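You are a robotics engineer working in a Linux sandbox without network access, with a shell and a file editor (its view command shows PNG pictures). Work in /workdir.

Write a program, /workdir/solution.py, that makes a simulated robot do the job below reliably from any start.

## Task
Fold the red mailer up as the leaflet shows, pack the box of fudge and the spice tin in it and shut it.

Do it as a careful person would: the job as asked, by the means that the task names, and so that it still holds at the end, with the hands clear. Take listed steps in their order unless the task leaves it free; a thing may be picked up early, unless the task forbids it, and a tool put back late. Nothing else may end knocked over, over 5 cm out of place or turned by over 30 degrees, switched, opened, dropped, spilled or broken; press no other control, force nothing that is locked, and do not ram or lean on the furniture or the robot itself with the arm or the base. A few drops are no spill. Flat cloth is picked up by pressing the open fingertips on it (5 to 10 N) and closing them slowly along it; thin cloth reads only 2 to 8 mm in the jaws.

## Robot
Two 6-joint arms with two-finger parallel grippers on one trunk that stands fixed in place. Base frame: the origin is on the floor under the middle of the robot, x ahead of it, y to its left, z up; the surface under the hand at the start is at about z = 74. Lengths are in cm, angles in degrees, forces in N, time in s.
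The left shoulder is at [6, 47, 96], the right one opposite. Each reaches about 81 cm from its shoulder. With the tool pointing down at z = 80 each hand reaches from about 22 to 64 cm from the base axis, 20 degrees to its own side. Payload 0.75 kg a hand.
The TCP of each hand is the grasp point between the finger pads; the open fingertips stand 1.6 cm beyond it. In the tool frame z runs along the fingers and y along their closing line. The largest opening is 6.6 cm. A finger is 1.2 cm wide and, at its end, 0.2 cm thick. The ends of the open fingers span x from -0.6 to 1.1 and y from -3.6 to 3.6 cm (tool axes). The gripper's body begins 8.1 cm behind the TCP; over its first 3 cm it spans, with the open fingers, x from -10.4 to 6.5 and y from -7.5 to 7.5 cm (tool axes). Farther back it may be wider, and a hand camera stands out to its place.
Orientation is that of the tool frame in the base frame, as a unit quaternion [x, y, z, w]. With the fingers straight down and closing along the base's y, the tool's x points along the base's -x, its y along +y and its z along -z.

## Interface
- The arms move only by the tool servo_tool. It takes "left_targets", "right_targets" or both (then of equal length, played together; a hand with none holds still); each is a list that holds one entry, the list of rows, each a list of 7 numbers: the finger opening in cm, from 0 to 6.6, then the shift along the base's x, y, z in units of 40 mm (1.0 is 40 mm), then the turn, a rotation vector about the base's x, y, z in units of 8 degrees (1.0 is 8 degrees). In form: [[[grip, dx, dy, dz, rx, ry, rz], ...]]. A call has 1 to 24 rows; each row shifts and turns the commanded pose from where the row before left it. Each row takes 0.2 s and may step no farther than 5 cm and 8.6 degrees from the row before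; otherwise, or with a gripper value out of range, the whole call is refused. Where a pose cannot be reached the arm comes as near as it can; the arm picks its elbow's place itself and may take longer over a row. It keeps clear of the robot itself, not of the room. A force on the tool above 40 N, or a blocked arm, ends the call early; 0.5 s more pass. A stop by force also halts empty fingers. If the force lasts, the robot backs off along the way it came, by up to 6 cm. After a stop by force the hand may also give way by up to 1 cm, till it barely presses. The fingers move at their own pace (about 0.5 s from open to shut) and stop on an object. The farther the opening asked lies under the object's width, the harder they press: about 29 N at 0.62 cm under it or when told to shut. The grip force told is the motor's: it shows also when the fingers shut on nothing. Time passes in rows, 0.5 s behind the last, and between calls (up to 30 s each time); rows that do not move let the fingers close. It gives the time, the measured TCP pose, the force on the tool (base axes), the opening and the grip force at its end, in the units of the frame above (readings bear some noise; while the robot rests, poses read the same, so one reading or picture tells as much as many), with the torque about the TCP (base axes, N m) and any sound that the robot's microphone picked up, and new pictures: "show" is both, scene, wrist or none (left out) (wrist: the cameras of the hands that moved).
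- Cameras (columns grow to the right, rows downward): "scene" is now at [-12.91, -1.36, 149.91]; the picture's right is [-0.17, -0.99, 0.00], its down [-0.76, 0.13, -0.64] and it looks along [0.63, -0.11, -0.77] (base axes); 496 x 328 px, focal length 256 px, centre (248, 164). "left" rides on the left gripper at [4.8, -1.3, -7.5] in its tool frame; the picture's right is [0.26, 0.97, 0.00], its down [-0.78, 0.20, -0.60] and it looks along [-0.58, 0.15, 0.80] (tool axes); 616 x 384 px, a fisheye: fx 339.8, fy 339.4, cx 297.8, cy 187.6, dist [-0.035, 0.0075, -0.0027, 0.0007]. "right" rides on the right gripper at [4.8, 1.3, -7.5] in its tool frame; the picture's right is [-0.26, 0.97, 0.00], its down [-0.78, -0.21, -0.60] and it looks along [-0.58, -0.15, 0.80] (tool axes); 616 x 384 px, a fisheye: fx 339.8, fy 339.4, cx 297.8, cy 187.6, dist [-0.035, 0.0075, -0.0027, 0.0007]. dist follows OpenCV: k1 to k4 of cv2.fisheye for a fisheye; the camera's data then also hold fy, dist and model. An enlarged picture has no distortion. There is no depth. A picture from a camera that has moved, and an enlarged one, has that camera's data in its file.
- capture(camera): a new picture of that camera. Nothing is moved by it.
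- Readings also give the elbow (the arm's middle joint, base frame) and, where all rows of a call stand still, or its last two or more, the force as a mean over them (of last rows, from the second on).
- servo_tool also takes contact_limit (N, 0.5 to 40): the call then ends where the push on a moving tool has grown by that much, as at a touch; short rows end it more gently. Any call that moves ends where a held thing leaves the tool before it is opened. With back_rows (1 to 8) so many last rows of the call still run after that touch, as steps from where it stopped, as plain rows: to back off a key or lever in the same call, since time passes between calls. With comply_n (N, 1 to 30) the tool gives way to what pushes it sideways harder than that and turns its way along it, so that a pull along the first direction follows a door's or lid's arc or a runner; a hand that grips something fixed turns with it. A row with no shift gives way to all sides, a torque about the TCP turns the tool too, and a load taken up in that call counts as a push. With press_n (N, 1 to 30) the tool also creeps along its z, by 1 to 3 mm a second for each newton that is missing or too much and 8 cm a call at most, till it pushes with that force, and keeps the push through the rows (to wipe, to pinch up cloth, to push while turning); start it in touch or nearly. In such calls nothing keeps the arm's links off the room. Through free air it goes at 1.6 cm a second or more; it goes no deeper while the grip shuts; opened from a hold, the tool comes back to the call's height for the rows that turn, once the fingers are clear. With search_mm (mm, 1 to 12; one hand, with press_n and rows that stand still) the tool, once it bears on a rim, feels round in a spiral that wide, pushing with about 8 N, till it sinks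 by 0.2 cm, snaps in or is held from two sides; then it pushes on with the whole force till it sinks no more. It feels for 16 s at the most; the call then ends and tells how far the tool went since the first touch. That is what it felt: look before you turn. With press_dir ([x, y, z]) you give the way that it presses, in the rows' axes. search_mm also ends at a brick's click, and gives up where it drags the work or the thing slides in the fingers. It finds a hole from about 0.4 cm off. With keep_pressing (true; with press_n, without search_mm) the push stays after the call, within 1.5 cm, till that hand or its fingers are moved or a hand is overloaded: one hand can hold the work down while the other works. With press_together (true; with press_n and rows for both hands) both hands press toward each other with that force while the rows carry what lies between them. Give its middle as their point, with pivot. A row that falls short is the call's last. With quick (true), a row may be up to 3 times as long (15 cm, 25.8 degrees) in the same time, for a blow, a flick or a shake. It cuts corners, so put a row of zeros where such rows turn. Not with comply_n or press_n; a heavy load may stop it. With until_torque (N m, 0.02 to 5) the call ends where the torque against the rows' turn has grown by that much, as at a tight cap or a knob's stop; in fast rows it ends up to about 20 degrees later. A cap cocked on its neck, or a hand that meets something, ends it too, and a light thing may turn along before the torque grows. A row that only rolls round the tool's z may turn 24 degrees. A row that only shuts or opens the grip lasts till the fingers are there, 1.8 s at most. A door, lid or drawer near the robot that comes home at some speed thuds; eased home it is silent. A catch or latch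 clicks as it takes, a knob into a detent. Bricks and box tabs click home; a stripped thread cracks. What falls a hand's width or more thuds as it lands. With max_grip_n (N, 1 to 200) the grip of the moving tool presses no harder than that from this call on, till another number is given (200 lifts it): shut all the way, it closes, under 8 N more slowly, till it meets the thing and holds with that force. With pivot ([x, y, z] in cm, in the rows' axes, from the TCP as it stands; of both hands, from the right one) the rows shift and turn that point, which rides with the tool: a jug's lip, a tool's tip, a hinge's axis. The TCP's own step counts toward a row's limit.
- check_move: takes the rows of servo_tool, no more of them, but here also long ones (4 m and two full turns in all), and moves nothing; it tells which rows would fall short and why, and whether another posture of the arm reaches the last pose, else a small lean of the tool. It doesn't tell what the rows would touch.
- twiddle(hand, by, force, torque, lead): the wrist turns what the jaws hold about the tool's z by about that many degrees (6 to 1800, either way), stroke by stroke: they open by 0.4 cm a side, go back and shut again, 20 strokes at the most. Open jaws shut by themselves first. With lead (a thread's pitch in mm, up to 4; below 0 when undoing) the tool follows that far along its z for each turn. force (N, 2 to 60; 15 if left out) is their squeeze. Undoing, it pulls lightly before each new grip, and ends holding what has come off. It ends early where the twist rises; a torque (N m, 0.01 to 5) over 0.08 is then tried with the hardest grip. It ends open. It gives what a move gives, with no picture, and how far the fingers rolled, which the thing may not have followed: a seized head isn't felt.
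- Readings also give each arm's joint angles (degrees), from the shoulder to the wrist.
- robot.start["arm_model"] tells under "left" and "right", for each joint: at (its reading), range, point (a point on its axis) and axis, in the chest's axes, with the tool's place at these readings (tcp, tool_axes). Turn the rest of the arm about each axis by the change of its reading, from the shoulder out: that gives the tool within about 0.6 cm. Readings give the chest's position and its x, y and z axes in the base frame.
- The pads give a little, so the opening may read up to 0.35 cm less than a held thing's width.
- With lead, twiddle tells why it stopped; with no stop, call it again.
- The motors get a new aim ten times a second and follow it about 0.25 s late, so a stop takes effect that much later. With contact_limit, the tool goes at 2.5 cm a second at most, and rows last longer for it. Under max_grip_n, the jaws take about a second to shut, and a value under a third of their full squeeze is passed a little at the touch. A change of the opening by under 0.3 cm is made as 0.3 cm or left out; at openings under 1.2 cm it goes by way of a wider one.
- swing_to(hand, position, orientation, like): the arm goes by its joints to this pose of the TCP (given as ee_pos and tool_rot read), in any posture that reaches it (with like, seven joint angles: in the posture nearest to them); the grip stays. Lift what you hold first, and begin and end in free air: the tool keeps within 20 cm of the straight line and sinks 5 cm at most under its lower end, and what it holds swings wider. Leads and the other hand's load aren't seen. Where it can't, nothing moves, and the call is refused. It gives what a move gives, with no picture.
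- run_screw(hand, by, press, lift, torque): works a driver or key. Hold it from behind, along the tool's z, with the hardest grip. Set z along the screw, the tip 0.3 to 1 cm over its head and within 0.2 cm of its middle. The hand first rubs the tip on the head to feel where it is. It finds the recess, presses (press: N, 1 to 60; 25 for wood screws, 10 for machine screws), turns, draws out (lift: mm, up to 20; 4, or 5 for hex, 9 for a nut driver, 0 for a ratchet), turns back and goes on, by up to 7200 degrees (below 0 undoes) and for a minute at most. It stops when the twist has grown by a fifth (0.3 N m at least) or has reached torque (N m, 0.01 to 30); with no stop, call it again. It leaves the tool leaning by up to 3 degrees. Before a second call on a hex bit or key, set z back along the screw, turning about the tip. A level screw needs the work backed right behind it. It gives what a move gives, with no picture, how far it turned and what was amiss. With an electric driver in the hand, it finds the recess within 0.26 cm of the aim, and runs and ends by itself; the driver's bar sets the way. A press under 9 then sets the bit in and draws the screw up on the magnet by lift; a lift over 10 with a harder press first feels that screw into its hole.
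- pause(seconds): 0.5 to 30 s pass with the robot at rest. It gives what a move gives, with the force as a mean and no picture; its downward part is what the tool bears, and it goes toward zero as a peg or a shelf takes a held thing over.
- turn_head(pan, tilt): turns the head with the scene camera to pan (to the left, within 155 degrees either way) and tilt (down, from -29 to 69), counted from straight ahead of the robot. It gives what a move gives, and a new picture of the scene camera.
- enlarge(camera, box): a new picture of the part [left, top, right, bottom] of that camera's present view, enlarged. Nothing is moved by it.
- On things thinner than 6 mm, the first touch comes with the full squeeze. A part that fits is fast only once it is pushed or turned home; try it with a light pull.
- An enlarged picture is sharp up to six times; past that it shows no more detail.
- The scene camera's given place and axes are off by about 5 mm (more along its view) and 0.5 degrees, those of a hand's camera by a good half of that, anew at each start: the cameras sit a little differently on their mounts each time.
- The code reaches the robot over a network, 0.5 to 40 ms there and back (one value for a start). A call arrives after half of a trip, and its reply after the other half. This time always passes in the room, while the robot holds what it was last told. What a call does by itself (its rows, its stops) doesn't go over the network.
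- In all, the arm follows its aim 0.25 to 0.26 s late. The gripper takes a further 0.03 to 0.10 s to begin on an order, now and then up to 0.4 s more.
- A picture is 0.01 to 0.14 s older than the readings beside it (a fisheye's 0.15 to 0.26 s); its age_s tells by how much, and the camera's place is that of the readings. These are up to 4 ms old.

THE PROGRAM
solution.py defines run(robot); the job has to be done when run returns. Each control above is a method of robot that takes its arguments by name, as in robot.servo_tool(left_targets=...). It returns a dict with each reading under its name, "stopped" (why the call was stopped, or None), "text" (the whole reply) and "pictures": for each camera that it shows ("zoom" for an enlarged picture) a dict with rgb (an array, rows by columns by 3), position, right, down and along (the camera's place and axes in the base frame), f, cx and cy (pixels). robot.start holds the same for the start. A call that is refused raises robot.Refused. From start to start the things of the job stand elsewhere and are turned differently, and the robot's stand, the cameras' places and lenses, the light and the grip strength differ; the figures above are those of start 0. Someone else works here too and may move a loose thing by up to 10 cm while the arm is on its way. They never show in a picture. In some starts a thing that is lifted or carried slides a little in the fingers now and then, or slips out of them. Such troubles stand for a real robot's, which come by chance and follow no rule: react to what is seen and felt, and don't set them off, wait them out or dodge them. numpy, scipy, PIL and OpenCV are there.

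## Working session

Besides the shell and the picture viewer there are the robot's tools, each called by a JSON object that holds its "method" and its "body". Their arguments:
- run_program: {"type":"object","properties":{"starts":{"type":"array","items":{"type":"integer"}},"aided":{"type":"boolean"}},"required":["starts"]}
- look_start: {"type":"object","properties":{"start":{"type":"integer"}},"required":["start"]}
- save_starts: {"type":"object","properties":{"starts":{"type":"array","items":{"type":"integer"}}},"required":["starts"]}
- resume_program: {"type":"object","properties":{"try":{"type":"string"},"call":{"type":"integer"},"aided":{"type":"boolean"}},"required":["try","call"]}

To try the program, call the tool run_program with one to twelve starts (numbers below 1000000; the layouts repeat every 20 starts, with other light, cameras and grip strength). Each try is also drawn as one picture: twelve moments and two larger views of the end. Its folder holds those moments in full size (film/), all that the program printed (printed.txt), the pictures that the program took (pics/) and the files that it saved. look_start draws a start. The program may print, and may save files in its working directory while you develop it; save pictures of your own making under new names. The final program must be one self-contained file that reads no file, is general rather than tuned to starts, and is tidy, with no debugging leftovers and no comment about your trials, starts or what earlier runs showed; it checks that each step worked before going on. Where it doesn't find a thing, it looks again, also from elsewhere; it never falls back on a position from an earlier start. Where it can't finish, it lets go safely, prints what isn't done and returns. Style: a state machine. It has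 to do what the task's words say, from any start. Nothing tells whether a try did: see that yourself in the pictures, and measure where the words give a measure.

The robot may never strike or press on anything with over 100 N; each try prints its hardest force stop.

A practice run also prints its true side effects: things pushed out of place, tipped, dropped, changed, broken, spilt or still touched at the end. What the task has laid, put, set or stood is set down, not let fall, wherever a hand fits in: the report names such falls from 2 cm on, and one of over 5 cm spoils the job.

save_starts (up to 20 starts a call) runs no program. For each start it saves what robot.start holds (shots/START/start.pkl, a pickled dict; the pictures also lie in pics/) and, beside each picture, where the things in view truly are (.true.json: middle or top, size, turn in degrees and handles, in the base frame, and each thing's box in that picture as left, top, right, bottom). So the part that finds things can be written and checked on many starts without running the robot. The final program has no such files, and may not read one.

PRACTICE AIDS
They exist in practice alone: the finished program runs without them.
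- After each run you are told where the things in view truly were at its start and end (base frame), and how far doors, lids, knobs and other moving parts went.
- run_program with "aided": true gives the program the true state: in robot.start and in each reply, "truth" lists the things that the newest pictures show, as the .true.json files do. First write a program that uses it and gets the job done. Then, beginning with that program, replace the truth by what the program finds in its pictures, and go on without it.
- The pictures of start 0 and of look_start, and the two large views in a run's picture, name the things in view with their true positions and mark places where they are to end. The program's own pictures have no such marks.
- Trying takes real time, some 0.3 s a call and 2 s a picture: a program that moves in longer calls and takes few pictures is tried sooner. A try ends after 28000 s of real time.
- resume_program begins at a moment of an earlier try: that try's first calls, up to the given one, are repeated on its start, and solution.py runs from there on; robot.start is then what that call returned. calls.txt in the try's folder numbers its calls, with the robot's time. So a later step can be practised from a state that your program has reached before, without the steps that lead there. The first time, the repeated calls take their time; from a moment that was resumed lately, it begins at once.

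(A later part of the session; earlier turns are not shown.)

```bash
cd /workdir; cat dev/l.sh; grep -n "MARK" runs/052_start123/log.txt | cut -c1-150; W=200 dev/l.sh 052_start123 | tail -60
```

```text
#!/bin/bash
# l.sh RUNDIR [from-mark [to-mark]]: log without noise
f=/workdir/runs/$1/log.txt
if [ -n "$3" ]; then sed -n "/MARK $2/,/MARK $3/p" $f; elif [ -n "$2" ]; then sed -n "/MARK $2/,\$p" $f; else cat $f; fi | grep -v -e '^  File' -e '^ t=[0-9.]*$' -e '^    [a-zA-Z~^(]' -e '^     *[~^]' -e '^      risen' -e '   touch' -e 'height corr' -e 'held thing left' -e '^   .servo_tool' | sed -e 's/ e([-0-9. ]*)//g' -e 's/ mis=0.0[0-9]//' -e 's/\.0, /, /g' | cut -c1-${W:-220}
7:#### MARK clear_table t 29.6 call 15 wall 56 cpu 6 (41.4 18.9 -68.1)
38:#### MARK front_wall t 155.5 call 89 wall 255 cpu 9 (41.4 18.9 -68.1)
99:#### MARK front_ears t 330.6 call 196 wall 641 cpu 12 (38.8 6.6 -71.0)
112:#### MARK back_ears t 380.6 call 230 wall 777 cpu 13 (35.8 4.1 -90.2)
166:#### MARK left_side t 501.3 call 322 wall 1083 cpu 15 (35.8 4.4 -90.2)
216:#### MARK right_side t 682.4 call 428 wall 1509 cpu 17 (35.7 4.3 -82.1)
266:#### MARK pack_goods t 854.2 call 522 wall 1872 cpu 19 (36.3 12.1 -80.6)
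297:#### MARK shut_lid t 958.7 call 583 wall 2055 cpu 22 (36.4 12.1 -81.4)
332:#### MARK press_home t 1076.8 call 649 wall 2381 cpu 24 (35.3 12.8 -85.4)
let go t=891.3 | l (36.11 15.13 3.83) F(-0 0 -2) g5.66 || dge=(35.9, 16, 75.2, -171, 0) || M=(36.1, 12.4, 74.1, -81, 0)
packed t=893.4 | l (35.61 14.90 9.91) F(-0 0 -2) g5.66
   look  36.42 12.06 -81.4 moved 0.06 -0.02 -0.8 n=[264]  ERR 0.32 -0.34 -0.4 lid -0/0, back 89/89.3
   pale (0.81)
   seen (31.94 47.59 74.95) (120.0) off (-0.02 0.64 -5.55)
   seen (31.88 47.57 74.95) (120.0) off (-0.08 -0.04 -2.52)
on table t=916.1 | l (32.14 47.50 0.29) F(0 0 8) g6.57 | r (30.89 -21.63 20.44) F(2 0 1) g2.39
gripped t=920.3 | l (32.17 47.39 0.67) F(2 -1 -0) g5.47 || tin=(31.2, 47.8, 75, -52, 0)
   in hand (0.60 0.00 0.95) -> ('(0.53 -0.06 1.40)', '(-0.3 2.2 0.0)')
   look l 36.43 12.05 -81.3 moved 0.01 -0.02 0.0 n=[193, 24] (-0.10 0.60 -0.34) ERR 0.33 -0.35 -0.3 lid 0/0, back 89/89.3 || tin=(34.9, 8.8, 82.6, -162, 8)
   in hand (0.53 -0.06 1.40) -> ('(0.45 -0.06 1.31)', '(-0.1 -2.2 -0.0)')
set down t=935.4 | l (37.17 8.61 1.61) F(-2 1 4) g5.47 || tin=(36.9, 9.1, 75.6, -163, 8)
let go t=939.0 | l (36.54 8.91 4.42) F(2 -3 -2) g6.08 || tin=(36.9, 9.1, 75.2, -164, 0)
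on tin t=942.4 | l (37.64 8.29 2.69) F(-2 2 10) g0.00 || tin=(37, 9, 75.2, -164, 0)
tin drawn t=944.5 | l (37.22 9.45 2.69) F(2 -6 6) g0.00 || tin=(36.6, 10.1, 75.2, -164, 0)
packed t=946.6 | l (36.25 10.21 7.13) F(0 1 -2) g0.00 || tin=(36.5, 10.6, 75.2, -164, 0)
   look  36.42 12.07 -81.4 moved -0.01 0.02 -0.1 n=[262]  ERR 0.32 -0.33 -0.4 lid -0/0, back 89/89.3
   pale (0.45)
#### MARK shut_lid t 958.7 call 583 wall 2055 cpu 22 (36.4 12.1 -81.4)
lid held t=972.0 | l (40.78 17.79 12.96) F(3 1 -0) g0.19 || dge=(35.4, 16, 75.3, -171, 0) || tin=(36.1, 10.6, 75.3, -164, 0) || M=(35.7, 12.4, 74.2, -81, 0)
   look  35.99 12.06 -81.3 moved -0.43 -0.01 0.2 n=[236]  ERR 0.29 -0.34 -0.3 
sweeping t=983.4 | l (40.47 17.61 13.05) F(-0 2 0) g0.19 | r (43.90 1.13 12.45) F(5 -0 -2) g5.43 || dge=(35, 16, 75.3, -173, 1) || tin=(35.4, 10.6, 75.3, -166, 1) || M=(35.1, 12.4, 74.2, -84, 1) | bac
   look  35.45 12.14 -84.0 moved -0.55 0.08 -2.8 n=[198]  ERR 0.35 -0.26 -0.0 lid -1/-0.3
sweeping t=985.2 | r (41.68 2.25 12.44) F(4 0 -2) g6.16 || dge=(34.8, 16.2, 75.3, -175, 0) || tin=(35.1, 10.7, 75.3, -168, 0) || M=(34.8, 12.6, 74.2, -85, 0) | wing R 55.4
   look  35.09 12.22 -85.6 moved -0.36 0.08 -1.6 n=[232]  ERR 0.29 -0.38 -0.6 lid -1/-0.6
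sweeping t=987.0 | r (40.20 3.98 12.53) F(-2 -3 2) g6.16 || dge=(35, 16.1, 75.3, -173, 1) || tin=(35.4, 10.7, 75.3, -166, 1) || M=(35.1, 12.5, 74.2, -83, 1) | wing R 86.0
   look  35.35 12.18 -84.2 moved 0.26 -0.04 1.4 n=[213]  ERR 0.25 -0.32 -1.2 lid -1/-0.6
wing pinched t=990.7 | l (40.47 17.73 13.10) F(0 2 1) g0.19 | r (41.58 7.76 12.82) F(5 0 0) g0.57 || tin=(35.4, 10.7, 75.3, -167, 1) || M=(35.1, 12.5, 74.2, -84, 1) | lid -1.1 | wing R 172.0
lid left t=994.1 | l (39.09 28.23 13.11) F(2 -0 -2) g3.99 | r (41.23 7.96 12.78) F(2 1 1) g0.53 || dge=(34.8, 16.4, 75.3, -175, 1) || tin=(35, 11, 75.3, -168, 1) || M=(34.8, 12.9, 74.2, -85, 1)
   look  35.09 12.56 -85.5 moved -0.26 0.38 -1.3 n=[242]  ERR 0.29 -0.34 -0.5 
sweeping t=999.2 | l (40.01 24.82 13.03) F(3 3 -2) g5.43 | r (40.93 8.04 12.80) F(1 0 0) g0.57 || dge=(34.3, 16.4, 75.3, -173, 1) || tin=(34.7, 11, 75.3, -167, 1) || M=(34.4, 12.8, 74.2, -84, 1) | win
   look  34.70 12.58 -84.4 moved -0.39 0.02 1.2 n=[235]  ERR 0.30 -0.22 -0.4 lid -2/-1.3
sweeping t=1000.8 | l (38.81 23.44 12.99) F(4 2 -2) g6.19 || dge=(34.2, 16.3, 75.3, -173, 1) || tin=(34.6, 10.9, 75.3, -166, 1) || M=(34.3, 12.7, 74.2, -83, 1) | wing L 56.7
   look  34.58 12.44 -83.1 moved -0.12 -0.14 1.2 n=[240]  ERR 0.28 -0.26 -0.1 lid -2/-1.2
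sweeping t=1002.6 | l (38.00 21.67 12.95) F(1 0 -2) g6.19 | r (41.05 7.97 12.78) F(1 1 -0) g0.57 || dge=(34.3, 16.2, 75.3, -173, 1) || tin=(34.7, 10.8, 75.3, -166, 1) || M=(34.4, 12.7, 74.2, -83, 1) |
   look  34.75 12.38 -83.5 moved 0.17 -0.06 -0.4 n=[225]  ERR 0.35 -0.32 -0.5 lid -2/-1.3
wing pinched t=1007.0 | l (39.56 18.09 12.82) F(4 3 1) g0.57 || dge=(34.2, 16.2, 75.3, -173, 1) || tin=(34.7, 10.8, 75.4, -166, 1) || M=(34.4, 12.6, 74.3, -83, 1) | lid -1.8 | wing L 172.0
lid left t=1010.5 | l (38.03 27.56 13.11) F(2 -0 -2) g5.02 | r (41.10 7.92 12.89) F(1 1 -1) g0.53 || dge=(34.6, 16.4, 75.4, -175, 1) || tin=(34.9, 11, 75.4, -168, 1) || M=(34.6, 12.8, 74.3, -85, 1) | 
   look  34.92 12.57 -85.0 moved 0.17 0.19 -1.5 n=[231]  ERR 0.32 -0.23 -0.0 
flap t=1030.1 | l (39.03 12.36 16.32) F(4 -2 2) g3.50 | r (40.93 7.87 12.89) F(-1 -1 -4) g0.53 || dge=(34.7, 16.4, 75.4, -177, 1) || tin=(34.8, 11, 75.5, -170, 1) || M=(34.7, 12.8, 74.3, -86, 1) | fla
   wedge lag (0.22 -0.04 0.50)
lid left t=1033.6 | l (38.85 12.32 16.26) F(2 -2 1) g3.46 | r (41.35 -1.61 12.68) F(4 3 -3) g4.98 || dge=(34.9, 16.6, 75.2, -175, 0) || tin=(35.1, 11.2, 75.2, -169, 0) || M=(34.9, 12.9, 74.1, -85, 0) 
   look  35.22 12.72 -85.7 moved 0.30 0.14 -0.7 n=[182]  ERR 0.32 -0.18 -0.7 
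   look r 35.33 12.76 -85.4 moved 0.11 0.04 0.3 n=[177, 25] (-0.26 0.16 0.44) ERR 0.43 -0.14 -0.4  | flap 111.0
wall top held t=1044.8 | r (34.31 4.47 7.47) F(-5 -9 16) g0.38 || dge=(35.2, 16.9, 75.2, -175, 0) || tin=(35.3, 11.4, 75.2, -169, 0) || M=(35.2, 13.2, 74.1, -85, 0) | back ear R 91.1 | flap 108.8 | li
   lead (0.21 0.57 -0.49)
lowering t=1052.4 | l (33.74 12.04 10.81) F(-3 -3 8) g3.88 | r (34.47 4.71 7.43) F(-5 -6 15) g0.30 || dge=(35.4, 17.1, 75.2, -176, 0) || tin=(35.5, 11.7, 75.2, -170, 0) || M=(35.4, 13.5, 74.1, -86, 0)
   lead (0.21 0.57 -0.49)
lowering t=1054.1 | l (33.48 12.19 9.45) F(-3 -2 6) g4.37 | flap 106.7 | lid 64.4
   lead (0.19 0.08 -0.00)
lowering t=1058.3 | l (33.72 12.15 7.92) F(-1 1 -2) g5.47 || dge=(35.5, 17.2, 75.2, -176, 0) || tin=(35.6, 11.7, 75.2, -170, 0) || M=(35.5, 13.6, 74.1, -86, 0) | back 88.8 | flap 98.8 | lid 77.5
shutting t=1059.8 | l (32.04 12.00 8.46) F(-0 2 1) g6.61 || tin=(35.6, 11.8, 75.2, -170, 0) | flap 99.7 | lid 76.6
shutting t=1061.3 | l (30.90 11.89 7.61) F(-0 2 1) g6.61 | r (34.52 4.82 7.46) F(-5 -8 17) g0.34 | flap 90.0 | lid 89.6
#### MARK press_home t 1076.8 call 649 wall 2381 cpu 24 (35.3 12.8 -85.4)
   look  35.84 13.24 -87.0 moved 0.51 0.49 -1.6 n=[172]  ERR 0.34 -0.36 -1.0  | back 90.8 | outer R 89.7
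pressed t=1101.7 | l (32.42 13.03 6.89) F(-1 2 13) g0.00 | r (30.90 -21.88 20.14) F(1 0 -0) g0.42 | flap 88.1 | lid 91.5
   look  35.85 13.34 -86.9 moved 0.01 0.10 0.1 n=[225]  ERR 0.35 -0.26 -0.9 
lid seen 90 0.88 t=1106.4 | l (30.86 31.67 19.73) F(2 -1 -0) g0.00
The mailer is folded, packed and shut.
END t 1106.4 calls 662 wall 2445
```

```bash
cd /workdir; W=170 dev/l.sh 052_start125 shut_lid | grep -v -e ^sweeping | cut -c1-170 | head -70; echo ======; W=200 dev/l.sh 052_start141 shut_lid | head -24
```

```text
#### MARK shut_lid t 984.8 call 589 wall 2191 cpu 23 (34.9 1.9 -78.8)
lid held t=997.8 | l (39.34 7.84 12.80) F(2 0 3) g0.18 | r (30.87 -21.88 19.91) F(1 1 -0) g0.00 || dge=(34.9, 5.9, 75.3, 11, 0) || tin=(36, -0.3, 75.3, -13, 0) || M=(35.4
   look  34.82 1.82 -78.6 moved -0.04 -0.03 0.3 n=[210]  ERR -0.58 -0.08 0.4 
   look  34.46 1.79 -80.0 moved -0.36 -0.03 -1.5 n=[203]  ERR -0.54 -0.11 -0.0 lid -1/-0.4
   look  34.26 1.86 -81.4 moved -0.20 0.06 -1.3 n=[212]  ERR -0.64 -0.14 -0.4 lid -1/-0.6
   look  34.31 1.90 -81.1 moved 0.04 0.04 0.3 n=[191]  ERR -0.59 0.00 -0.1 lid -0/-0.6
wing pinched t=1018.0 | r (40.45 -2.23 12.82) F(4 1 0) g0.57 || dge=(34.5, 5.9, 75.2, 9, 0) || tin=(35.4, -0.4, 75.2, -15, 0) || M=(34.8, 1.9, 74.1, -81, 0) | lid -1.1 | 
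lid left t=1021.4 | l (37.18 18.24 12.84) F(2 -1 -3) g3.99 | r (40.24 -2.14 12.83) F(2 1 -0) g0.57 || dge=(34.4, 6.1, 75.3, 7, 0) || tin=(35.2, -0.1, 75.3, -17, 0) || M=(
   look  34.13 2.11 -82.2 moved -0.18 0.21 -1.1 n=[219]  ERR -0.57 -0.09 -0.2 
   look  33.71 2.11 -80.8 moved -0.42 -0.00 1.4 n=[227]  ERR -0.59 -0.09 0.2 lid -1/-1.0
   look  33.69 1.95 -79.7 moved -0.02 -0.16 1.1 n=[223]  ERR -0.51 -0.15 0.3 lid -2/-1.1
   look  33.70 1.96 -80.2 moved 0.01 0.00 -0.5 n=[197]  ERR -0.60 -0.04 -0.2 lid -2/-1.1
wing pinched t=1033.9 | l (38.36 7.89 12.82) F(4 1 -3) g0.60 | r (40.03 -2.17 12.82) F(0 -1 -1) g0.57 || dge=(33.9, 5.9, 75.3, 9, 0) || tin=(34.9, -0.3, 75.3, -15, 0) || 
lid left t=1037.5 | l (36.01 17.25 12.87) F(3 -2 -3) g5.01 || dge=(34.1, 6.1, 75.3, 7, 0) || tin=(34.9, -0.1, 75.3, -17, 0) || M=(34.4, 2.1, 74.2, -82, 0) | wing L 91.3
   look  33.90 2.07 -82.0 moved 0.20 0.11 -1.8 n=[213]  ERR -0.50 -0.03 -0.0 
flap t=1057.9 | l (38.16 2.02 16.08) F(4 -4 3) g3.36 | r (40.09 -2.24 12.91) F(0 -0 -0) g0.54 || dge=(34.6, 6.2, 75.3, 5, 0) || tin=(35.1, 0, 75.3, -19, 0) || M=(34.8, 2.
   wedge lag (0.39 -0.07 0.26)
lid left t=1061.5 | l (37.92 1.97 16.03) F(2 -2 2) g3.39 | r (40.82 -11.94 12.60) F(3 1 -3) g5.04 || dge=(34.7, 6.3, 75.2, 6, 0) || tin=(35.2, 0, 75.2, -19, 0) || M=(34.9
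   look  34.31 2.22 -83.9 moved 0.41 0.15 -1.9 n=[164]  ERR -0.59 -0.08 0.1 
Trouble at 'fold the wings and the flap in and shut the lid': the right hand cannot reach [33.1 -7.5 84.6].
   at shut_lid > hold_wall_top > come_down > travel > route > <genexpr> > leg > joint_way > solve
trouble t=1061.5
   poor fit [51] (0.33)
   look  34.84 7.44 -81.9 moved 0.53 5.22 2.0 n=[172]  ERR -0.66 0.04 0.1 flap 124/62.1, wing L 96/90.9, wing R 83/103.0 || dge=(35.1, 11.1, 75.2, 8, 0) || tin=(35.6, 4.3
#### MARK shut_lid t 1078.6 call 640 wall 2456 cpu 26 (34.8 7.4 -81.9)
   look  34.92 7.43 -82.1 moved 0.08 -0.01 -0.2 n=[247]  ERR -0.58 0.03 -0.1 lid 1/1.6
   look  34.92 7.42 -82.0 moved 0.00 -0.01 0.0 n=[242]  ERR -0.58 0.02 -0.0 lid 1/1.6
   look  34.92 7.43 -82.0 moved -0.00 0.01 0.0 n=[251]  ERR -0.58 0.03 -0.0 lid 1/1.6
wing pinched t=1097.8 | r (40.62 3.27 12.88) F(4 2 0) g0.45 || dge=(34.8, 12.4, 75.2, 7, 0) || tin=(35.1, 5.7, 75.2, -21, 0) || M=(35.1, 8.8, 74.2, -83, 0) | lid 0.3 | wi
   look  34.55 8.76 -83.2 moved -0.37 1.33 -1.2 n=[223]  ERR -0.55 -0.04 -0.2  || M=(35.1, 8.8, 74.1, -83, 0)
flap t=1111.0 | l (38.51 8.54 15.96) F(2 -4 2) g3.39 | r (40.46 3.22 12.88) F(1 1 -2) g0.45 || dge=(35.2, 12.7, 75.3, 4, 0) || tin=(35.1, 6, 75.3, -25, 0) || M=(35.4, 9.1
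   wedge lag (0.08 -0.16 0.14)
lid left t=1114.7 | r (40.87 -5.30 12.46) F(3 2 -3) g4.95 || dge=(35.3, 12.9, 75.2, 5, 0) || tin=(35.3, 6.1, 75.2, -24, 0) || M=(35.5, 9.3, 74.1, -86, 0) | flap 109.1 | l
   look  34.95 9.29 -85.9 moved 0.40 0.54 -2.7 n=[212]  ERR -0.55 -0.01 0.1 
   look r 35.05 9.36 -85.7 moved 0.10 0.07 0.2 n=[197, 36] (-0.12 0.13 -0.23) ERR -0.45 0.06 0.3  | flap 107.9
wall top held t=1125.8 | l (38.42 8.69 16.03) F(2 -0 2) g3.42 | r (34.10 1.13 7.10) F(-5 -9 16) g0.57 || dge=(35.5, 13.1, 75.2, 5, 0) || tin=(35.5, 6.3, 75.2, -24, 0) || 
   lead (0.10 0.61 -0.37)
lowering t=1133.6 | l (33.35 8.63 10.92) F(1 -7 2) g3.87 | r (34.25 1.34 7.09) F(-3 -5 15) g0.51 || dge=(35.6, 13.3, 75.2, 5, 0) || tin=(35.6, 6.6, 75.2, -24, 0) || M=(35
   lead (0.23 0.20 -0.02)
lowering t=1139.3 | l (33.20 8.84 9.41) F(-5 7 2) g4.41 || dge=(35.7, 13.4, 75.2, 5, 0) || tin=(35.7, 6.6, 75.2, -24, 0) | back 90.6 | lid 58.6
   lead (0.16 0.16 -0.13)
lowering t=1142.4 | l (33.42 8.74 7.94) F(-3 1 7) g5.49 | flap 107.6 | lid 67.6
shutting t=1144.0 | l (32.21 8.55 8.42) F(0 4 3) g6.60 | back 91.2 | flap 104.7
shutting t=1145.5 | l (30.92 8.45 7.45) F(-0 3 4) g6.60 | flap 93.6 | lid 85.9
#### MARK press_home t 1161.5 call 689 wall 2612 cpu 27 (35.1 9.4 -85.7)
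   look  35.41 9.87 -85.9 moved 0.36 0.51 -0.2 n=[189]  ERR -0.49 0.07 0.1  | outer R 89.6
pressed t=1187.1 | l (31.75 9.59 6.38) F(0 2 12) g0.00 | r (30.74 -21.87 20.02) F(1 1 -1) g0.60 | flap 88.1 | lid 91.5
   look  35.41 9.93 -86.1 moved -0.01 0.05 -0.2 n=[226]  ERR -0.49 0.03 -0.1  || dge=(35.7, 13.4, 75.2, 4, 0) || tin=(35.6, 6.7, 75.2, -24, 0) || M=(35.9, 9.9, 74.1, -86,
lid seen 90 0.91 t=1191.2 | l (31.00 31.49 19.77) F(3 -1 -1) g0.00
The mailer is folded, packed and shut.
END t 1191.2 calls 702 wall 2659
======
#### MARK shut_lid t 1069.0 call 646 wall 2329 cpu 26 (34.9 7.4 -88.7)
      >> stopped in row 4 (left hand): the force on the tool passed its limit at 42 N (the readings are from after the stop); the commanded pose is now the measured one
Trouble at 'fold the wings and the flap in and shut the lid': stopped in row 4 (left hand): the force on the tool passed its limit at 42 N (the readings are from after the stop); the commanded pose is
   at shut_lid > bring > move_box > come_down > follow
trouble t=1081.2 | l (34.59 15.25 6.88) F(-1 2 5) g3.02 || dge=(35.7, 11.1, 75.2, 180, 0) || tin=(36, 5.6, 75.2, -162, 0) || M=(35.5, 7.5, 74.1, -89, 0) | back ear L 91.0 | front ear L 90.9
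   look  35.24 7.28 -89.0 moved 0.34 -0.14 -0.3 n=[244]  ERR -0.26 -0.42 -0.0  || dge=(35.7, 11.3, 75.2, 180, 0) || tin=(36, 5.8, 75.2, -163, 0) || M=(35.5, 7.7, 74.1, -89, 0) | back ear L 89.5 | fron
#### MARK shut_lid t 1097.8 call 659 wall 2372 cpu 27 (35.2 7.3 -89.0)
   look  35.48 6.14 -88.2 moved 0.24 -1.13 0.8 n=[172]  ERR -0.22 -0.56 -0.2  || dge=(35.8, 10.4, 75.3, 180, 0) || tin=(36.1, 4.9, 75.3, -162, 0) || M=(35.7, 6.7, 74.2, -88, 0) | inner L 97.7 | top L 
carried t=1114.0 | l (34.73 15.68 3.89) F(2 -2 -0) g0.85 | r (31.15 -21.36 19.57) F(-0 -1 0) g3.98 || dge=(35.3, 10.2, 75.3, 173, 0) || tin=(34.9, 4.7, 75.3, -168, 0) || M=(34.7, 6.6, 74.2, -95, 0)
   look  34.41 6.16 -95.6 moved -0.09 0.16 -0.6 n=[225]  ERR -0.29 -0.44 -0.6  || dge=(35.3, 10.2, 75.2, 173, 0) || tin=(34.9, 4.7, 75.2, -168, 0) || M=(34.7, 6.6, 74.1, -95, 0) | inner L 96.8
lid held t=1139.8 | l (40.27 10.43 12.92) F(2 -0 -0) g0.17 || dge=(35.1, 9.6, 75.3, 173, 0) || tin=(34.7, 4.1, 75.3, -169, 0) || M=(34.5, 6, 74.2, -96, 0) | back 89.9
   look  34.27 5.53 -96.0 moved -0.14 -0.63 -0.4 n=[194]  ERR -0.23 -0.47 0.0 
sweeping t=1152.3 | l (40.03 10.34 12.93) F(0 1 -0) g0.20 | r (39.01 -6.80 12.69) F(4 -1 -3) g5.40 || dge=(34.9, 9.6, 75.3, 171, 0) || tin=(34.3, 4.2, 75.3, -171, 0) || M=(34.1, 6, 74.2, -97, 0) | win
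   look  33.88 5.62 -97.6 moved -0.39 0.09 -1.6 n=[165]  ERR -0.22 -0.38 -0.6 lid -3/0.3
sweeping t=1153.9 | r (37.89 -5.41 12.53) F(-1 -2 -0) g6.22 || dge=(34.8, 9.7, 75.3, 170, 0) || tin=(34.2, 4.2, 75.3, -171, 0) || M=(34.1, 6.1, 74.2, -98, 0) | wing R 52.4
   look  33.75 5.66 -98.4 moved -0.12 0.04 -0.7 n=[145]  ERR -0.35 -0.44 -0.4 lid -2/0.1
sweeping t=1155.7 | r (37.12 -3.50 12.97) F(-2 -3 1) g6.22 || dge=(34.8, 9.7, 75.3, 171, 0) || tin=(34.3, 4.2, 75.3, -171, 0) || M=(34.1, 6.1, 74.2, -97, 0) | wing R 80.5
   look  33.75 5.67 -98.7 moved -0.00 0.01 -0.4 n=[149]  ERR -0.35 -0.43 -1.7 lid -1/0.1
wing pinched t=1159.4 | l (40.17 10.47 13.00) F(1 2 -0) g0.20 | r (38.60 -0.12 12.94) F(2 -1 1) g0.53 || dge=(35, 9.8, 75.3, 170, 0) || tin=(34.4, 4.3, 75.3, -171, 0) || M=(34.3, 6.2, 74.2, -98, 0) | 
lid left t=1162.8 | l (41.47 20.19 12.65) F(4 -1 -2) g4.00 | r (38.18 0.09 12.88) F(1 0 0) g0.50 || dge=(34.9, 10.1, 75.3, 168, 0) || tin=(34.1, 4.7, 75.3, -173, 0) || M=(34, 6.6, 74.2, -100, 0) | win
   look  33.75 6.20 -100.9 moved -0.00 0.53 -2.2 n=[193]  ERR -0.25 -0.40 -0.9 
sweeping t=1167.7 | l (41.74 16.89 12.56) F(5 2 -2) g5.42 | r (37.82 0.30 12.88) F(-1 -2 -0) g0.50 || dge=(34.1, 10.2, 75.3, 170, 0) || tin=(33.6, 4.7, 75.3, -171, 0) || M=(33.4, 6.6, 74.2, -98, 0) | 
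   look  33.11 6.28 -99.0 moved -0.64 0.09 1.9 n=[166]  ERR -0.29 -0.32 -1.0 lid -1/-0.5
sweeping t=1169.5 | l (39.76 15.94 12.59) F(5 0 -2) g6.15 | r (37.68 0.34 12.90) F(-1 -1 0) g0.53 || dge=(33.6, 10.1, 75.3, 173, 0) || tin=(33.3, 4.6, 75.3, -169, 0) || M=(33, 6.5, 74.2, -96, 0) | lid
```

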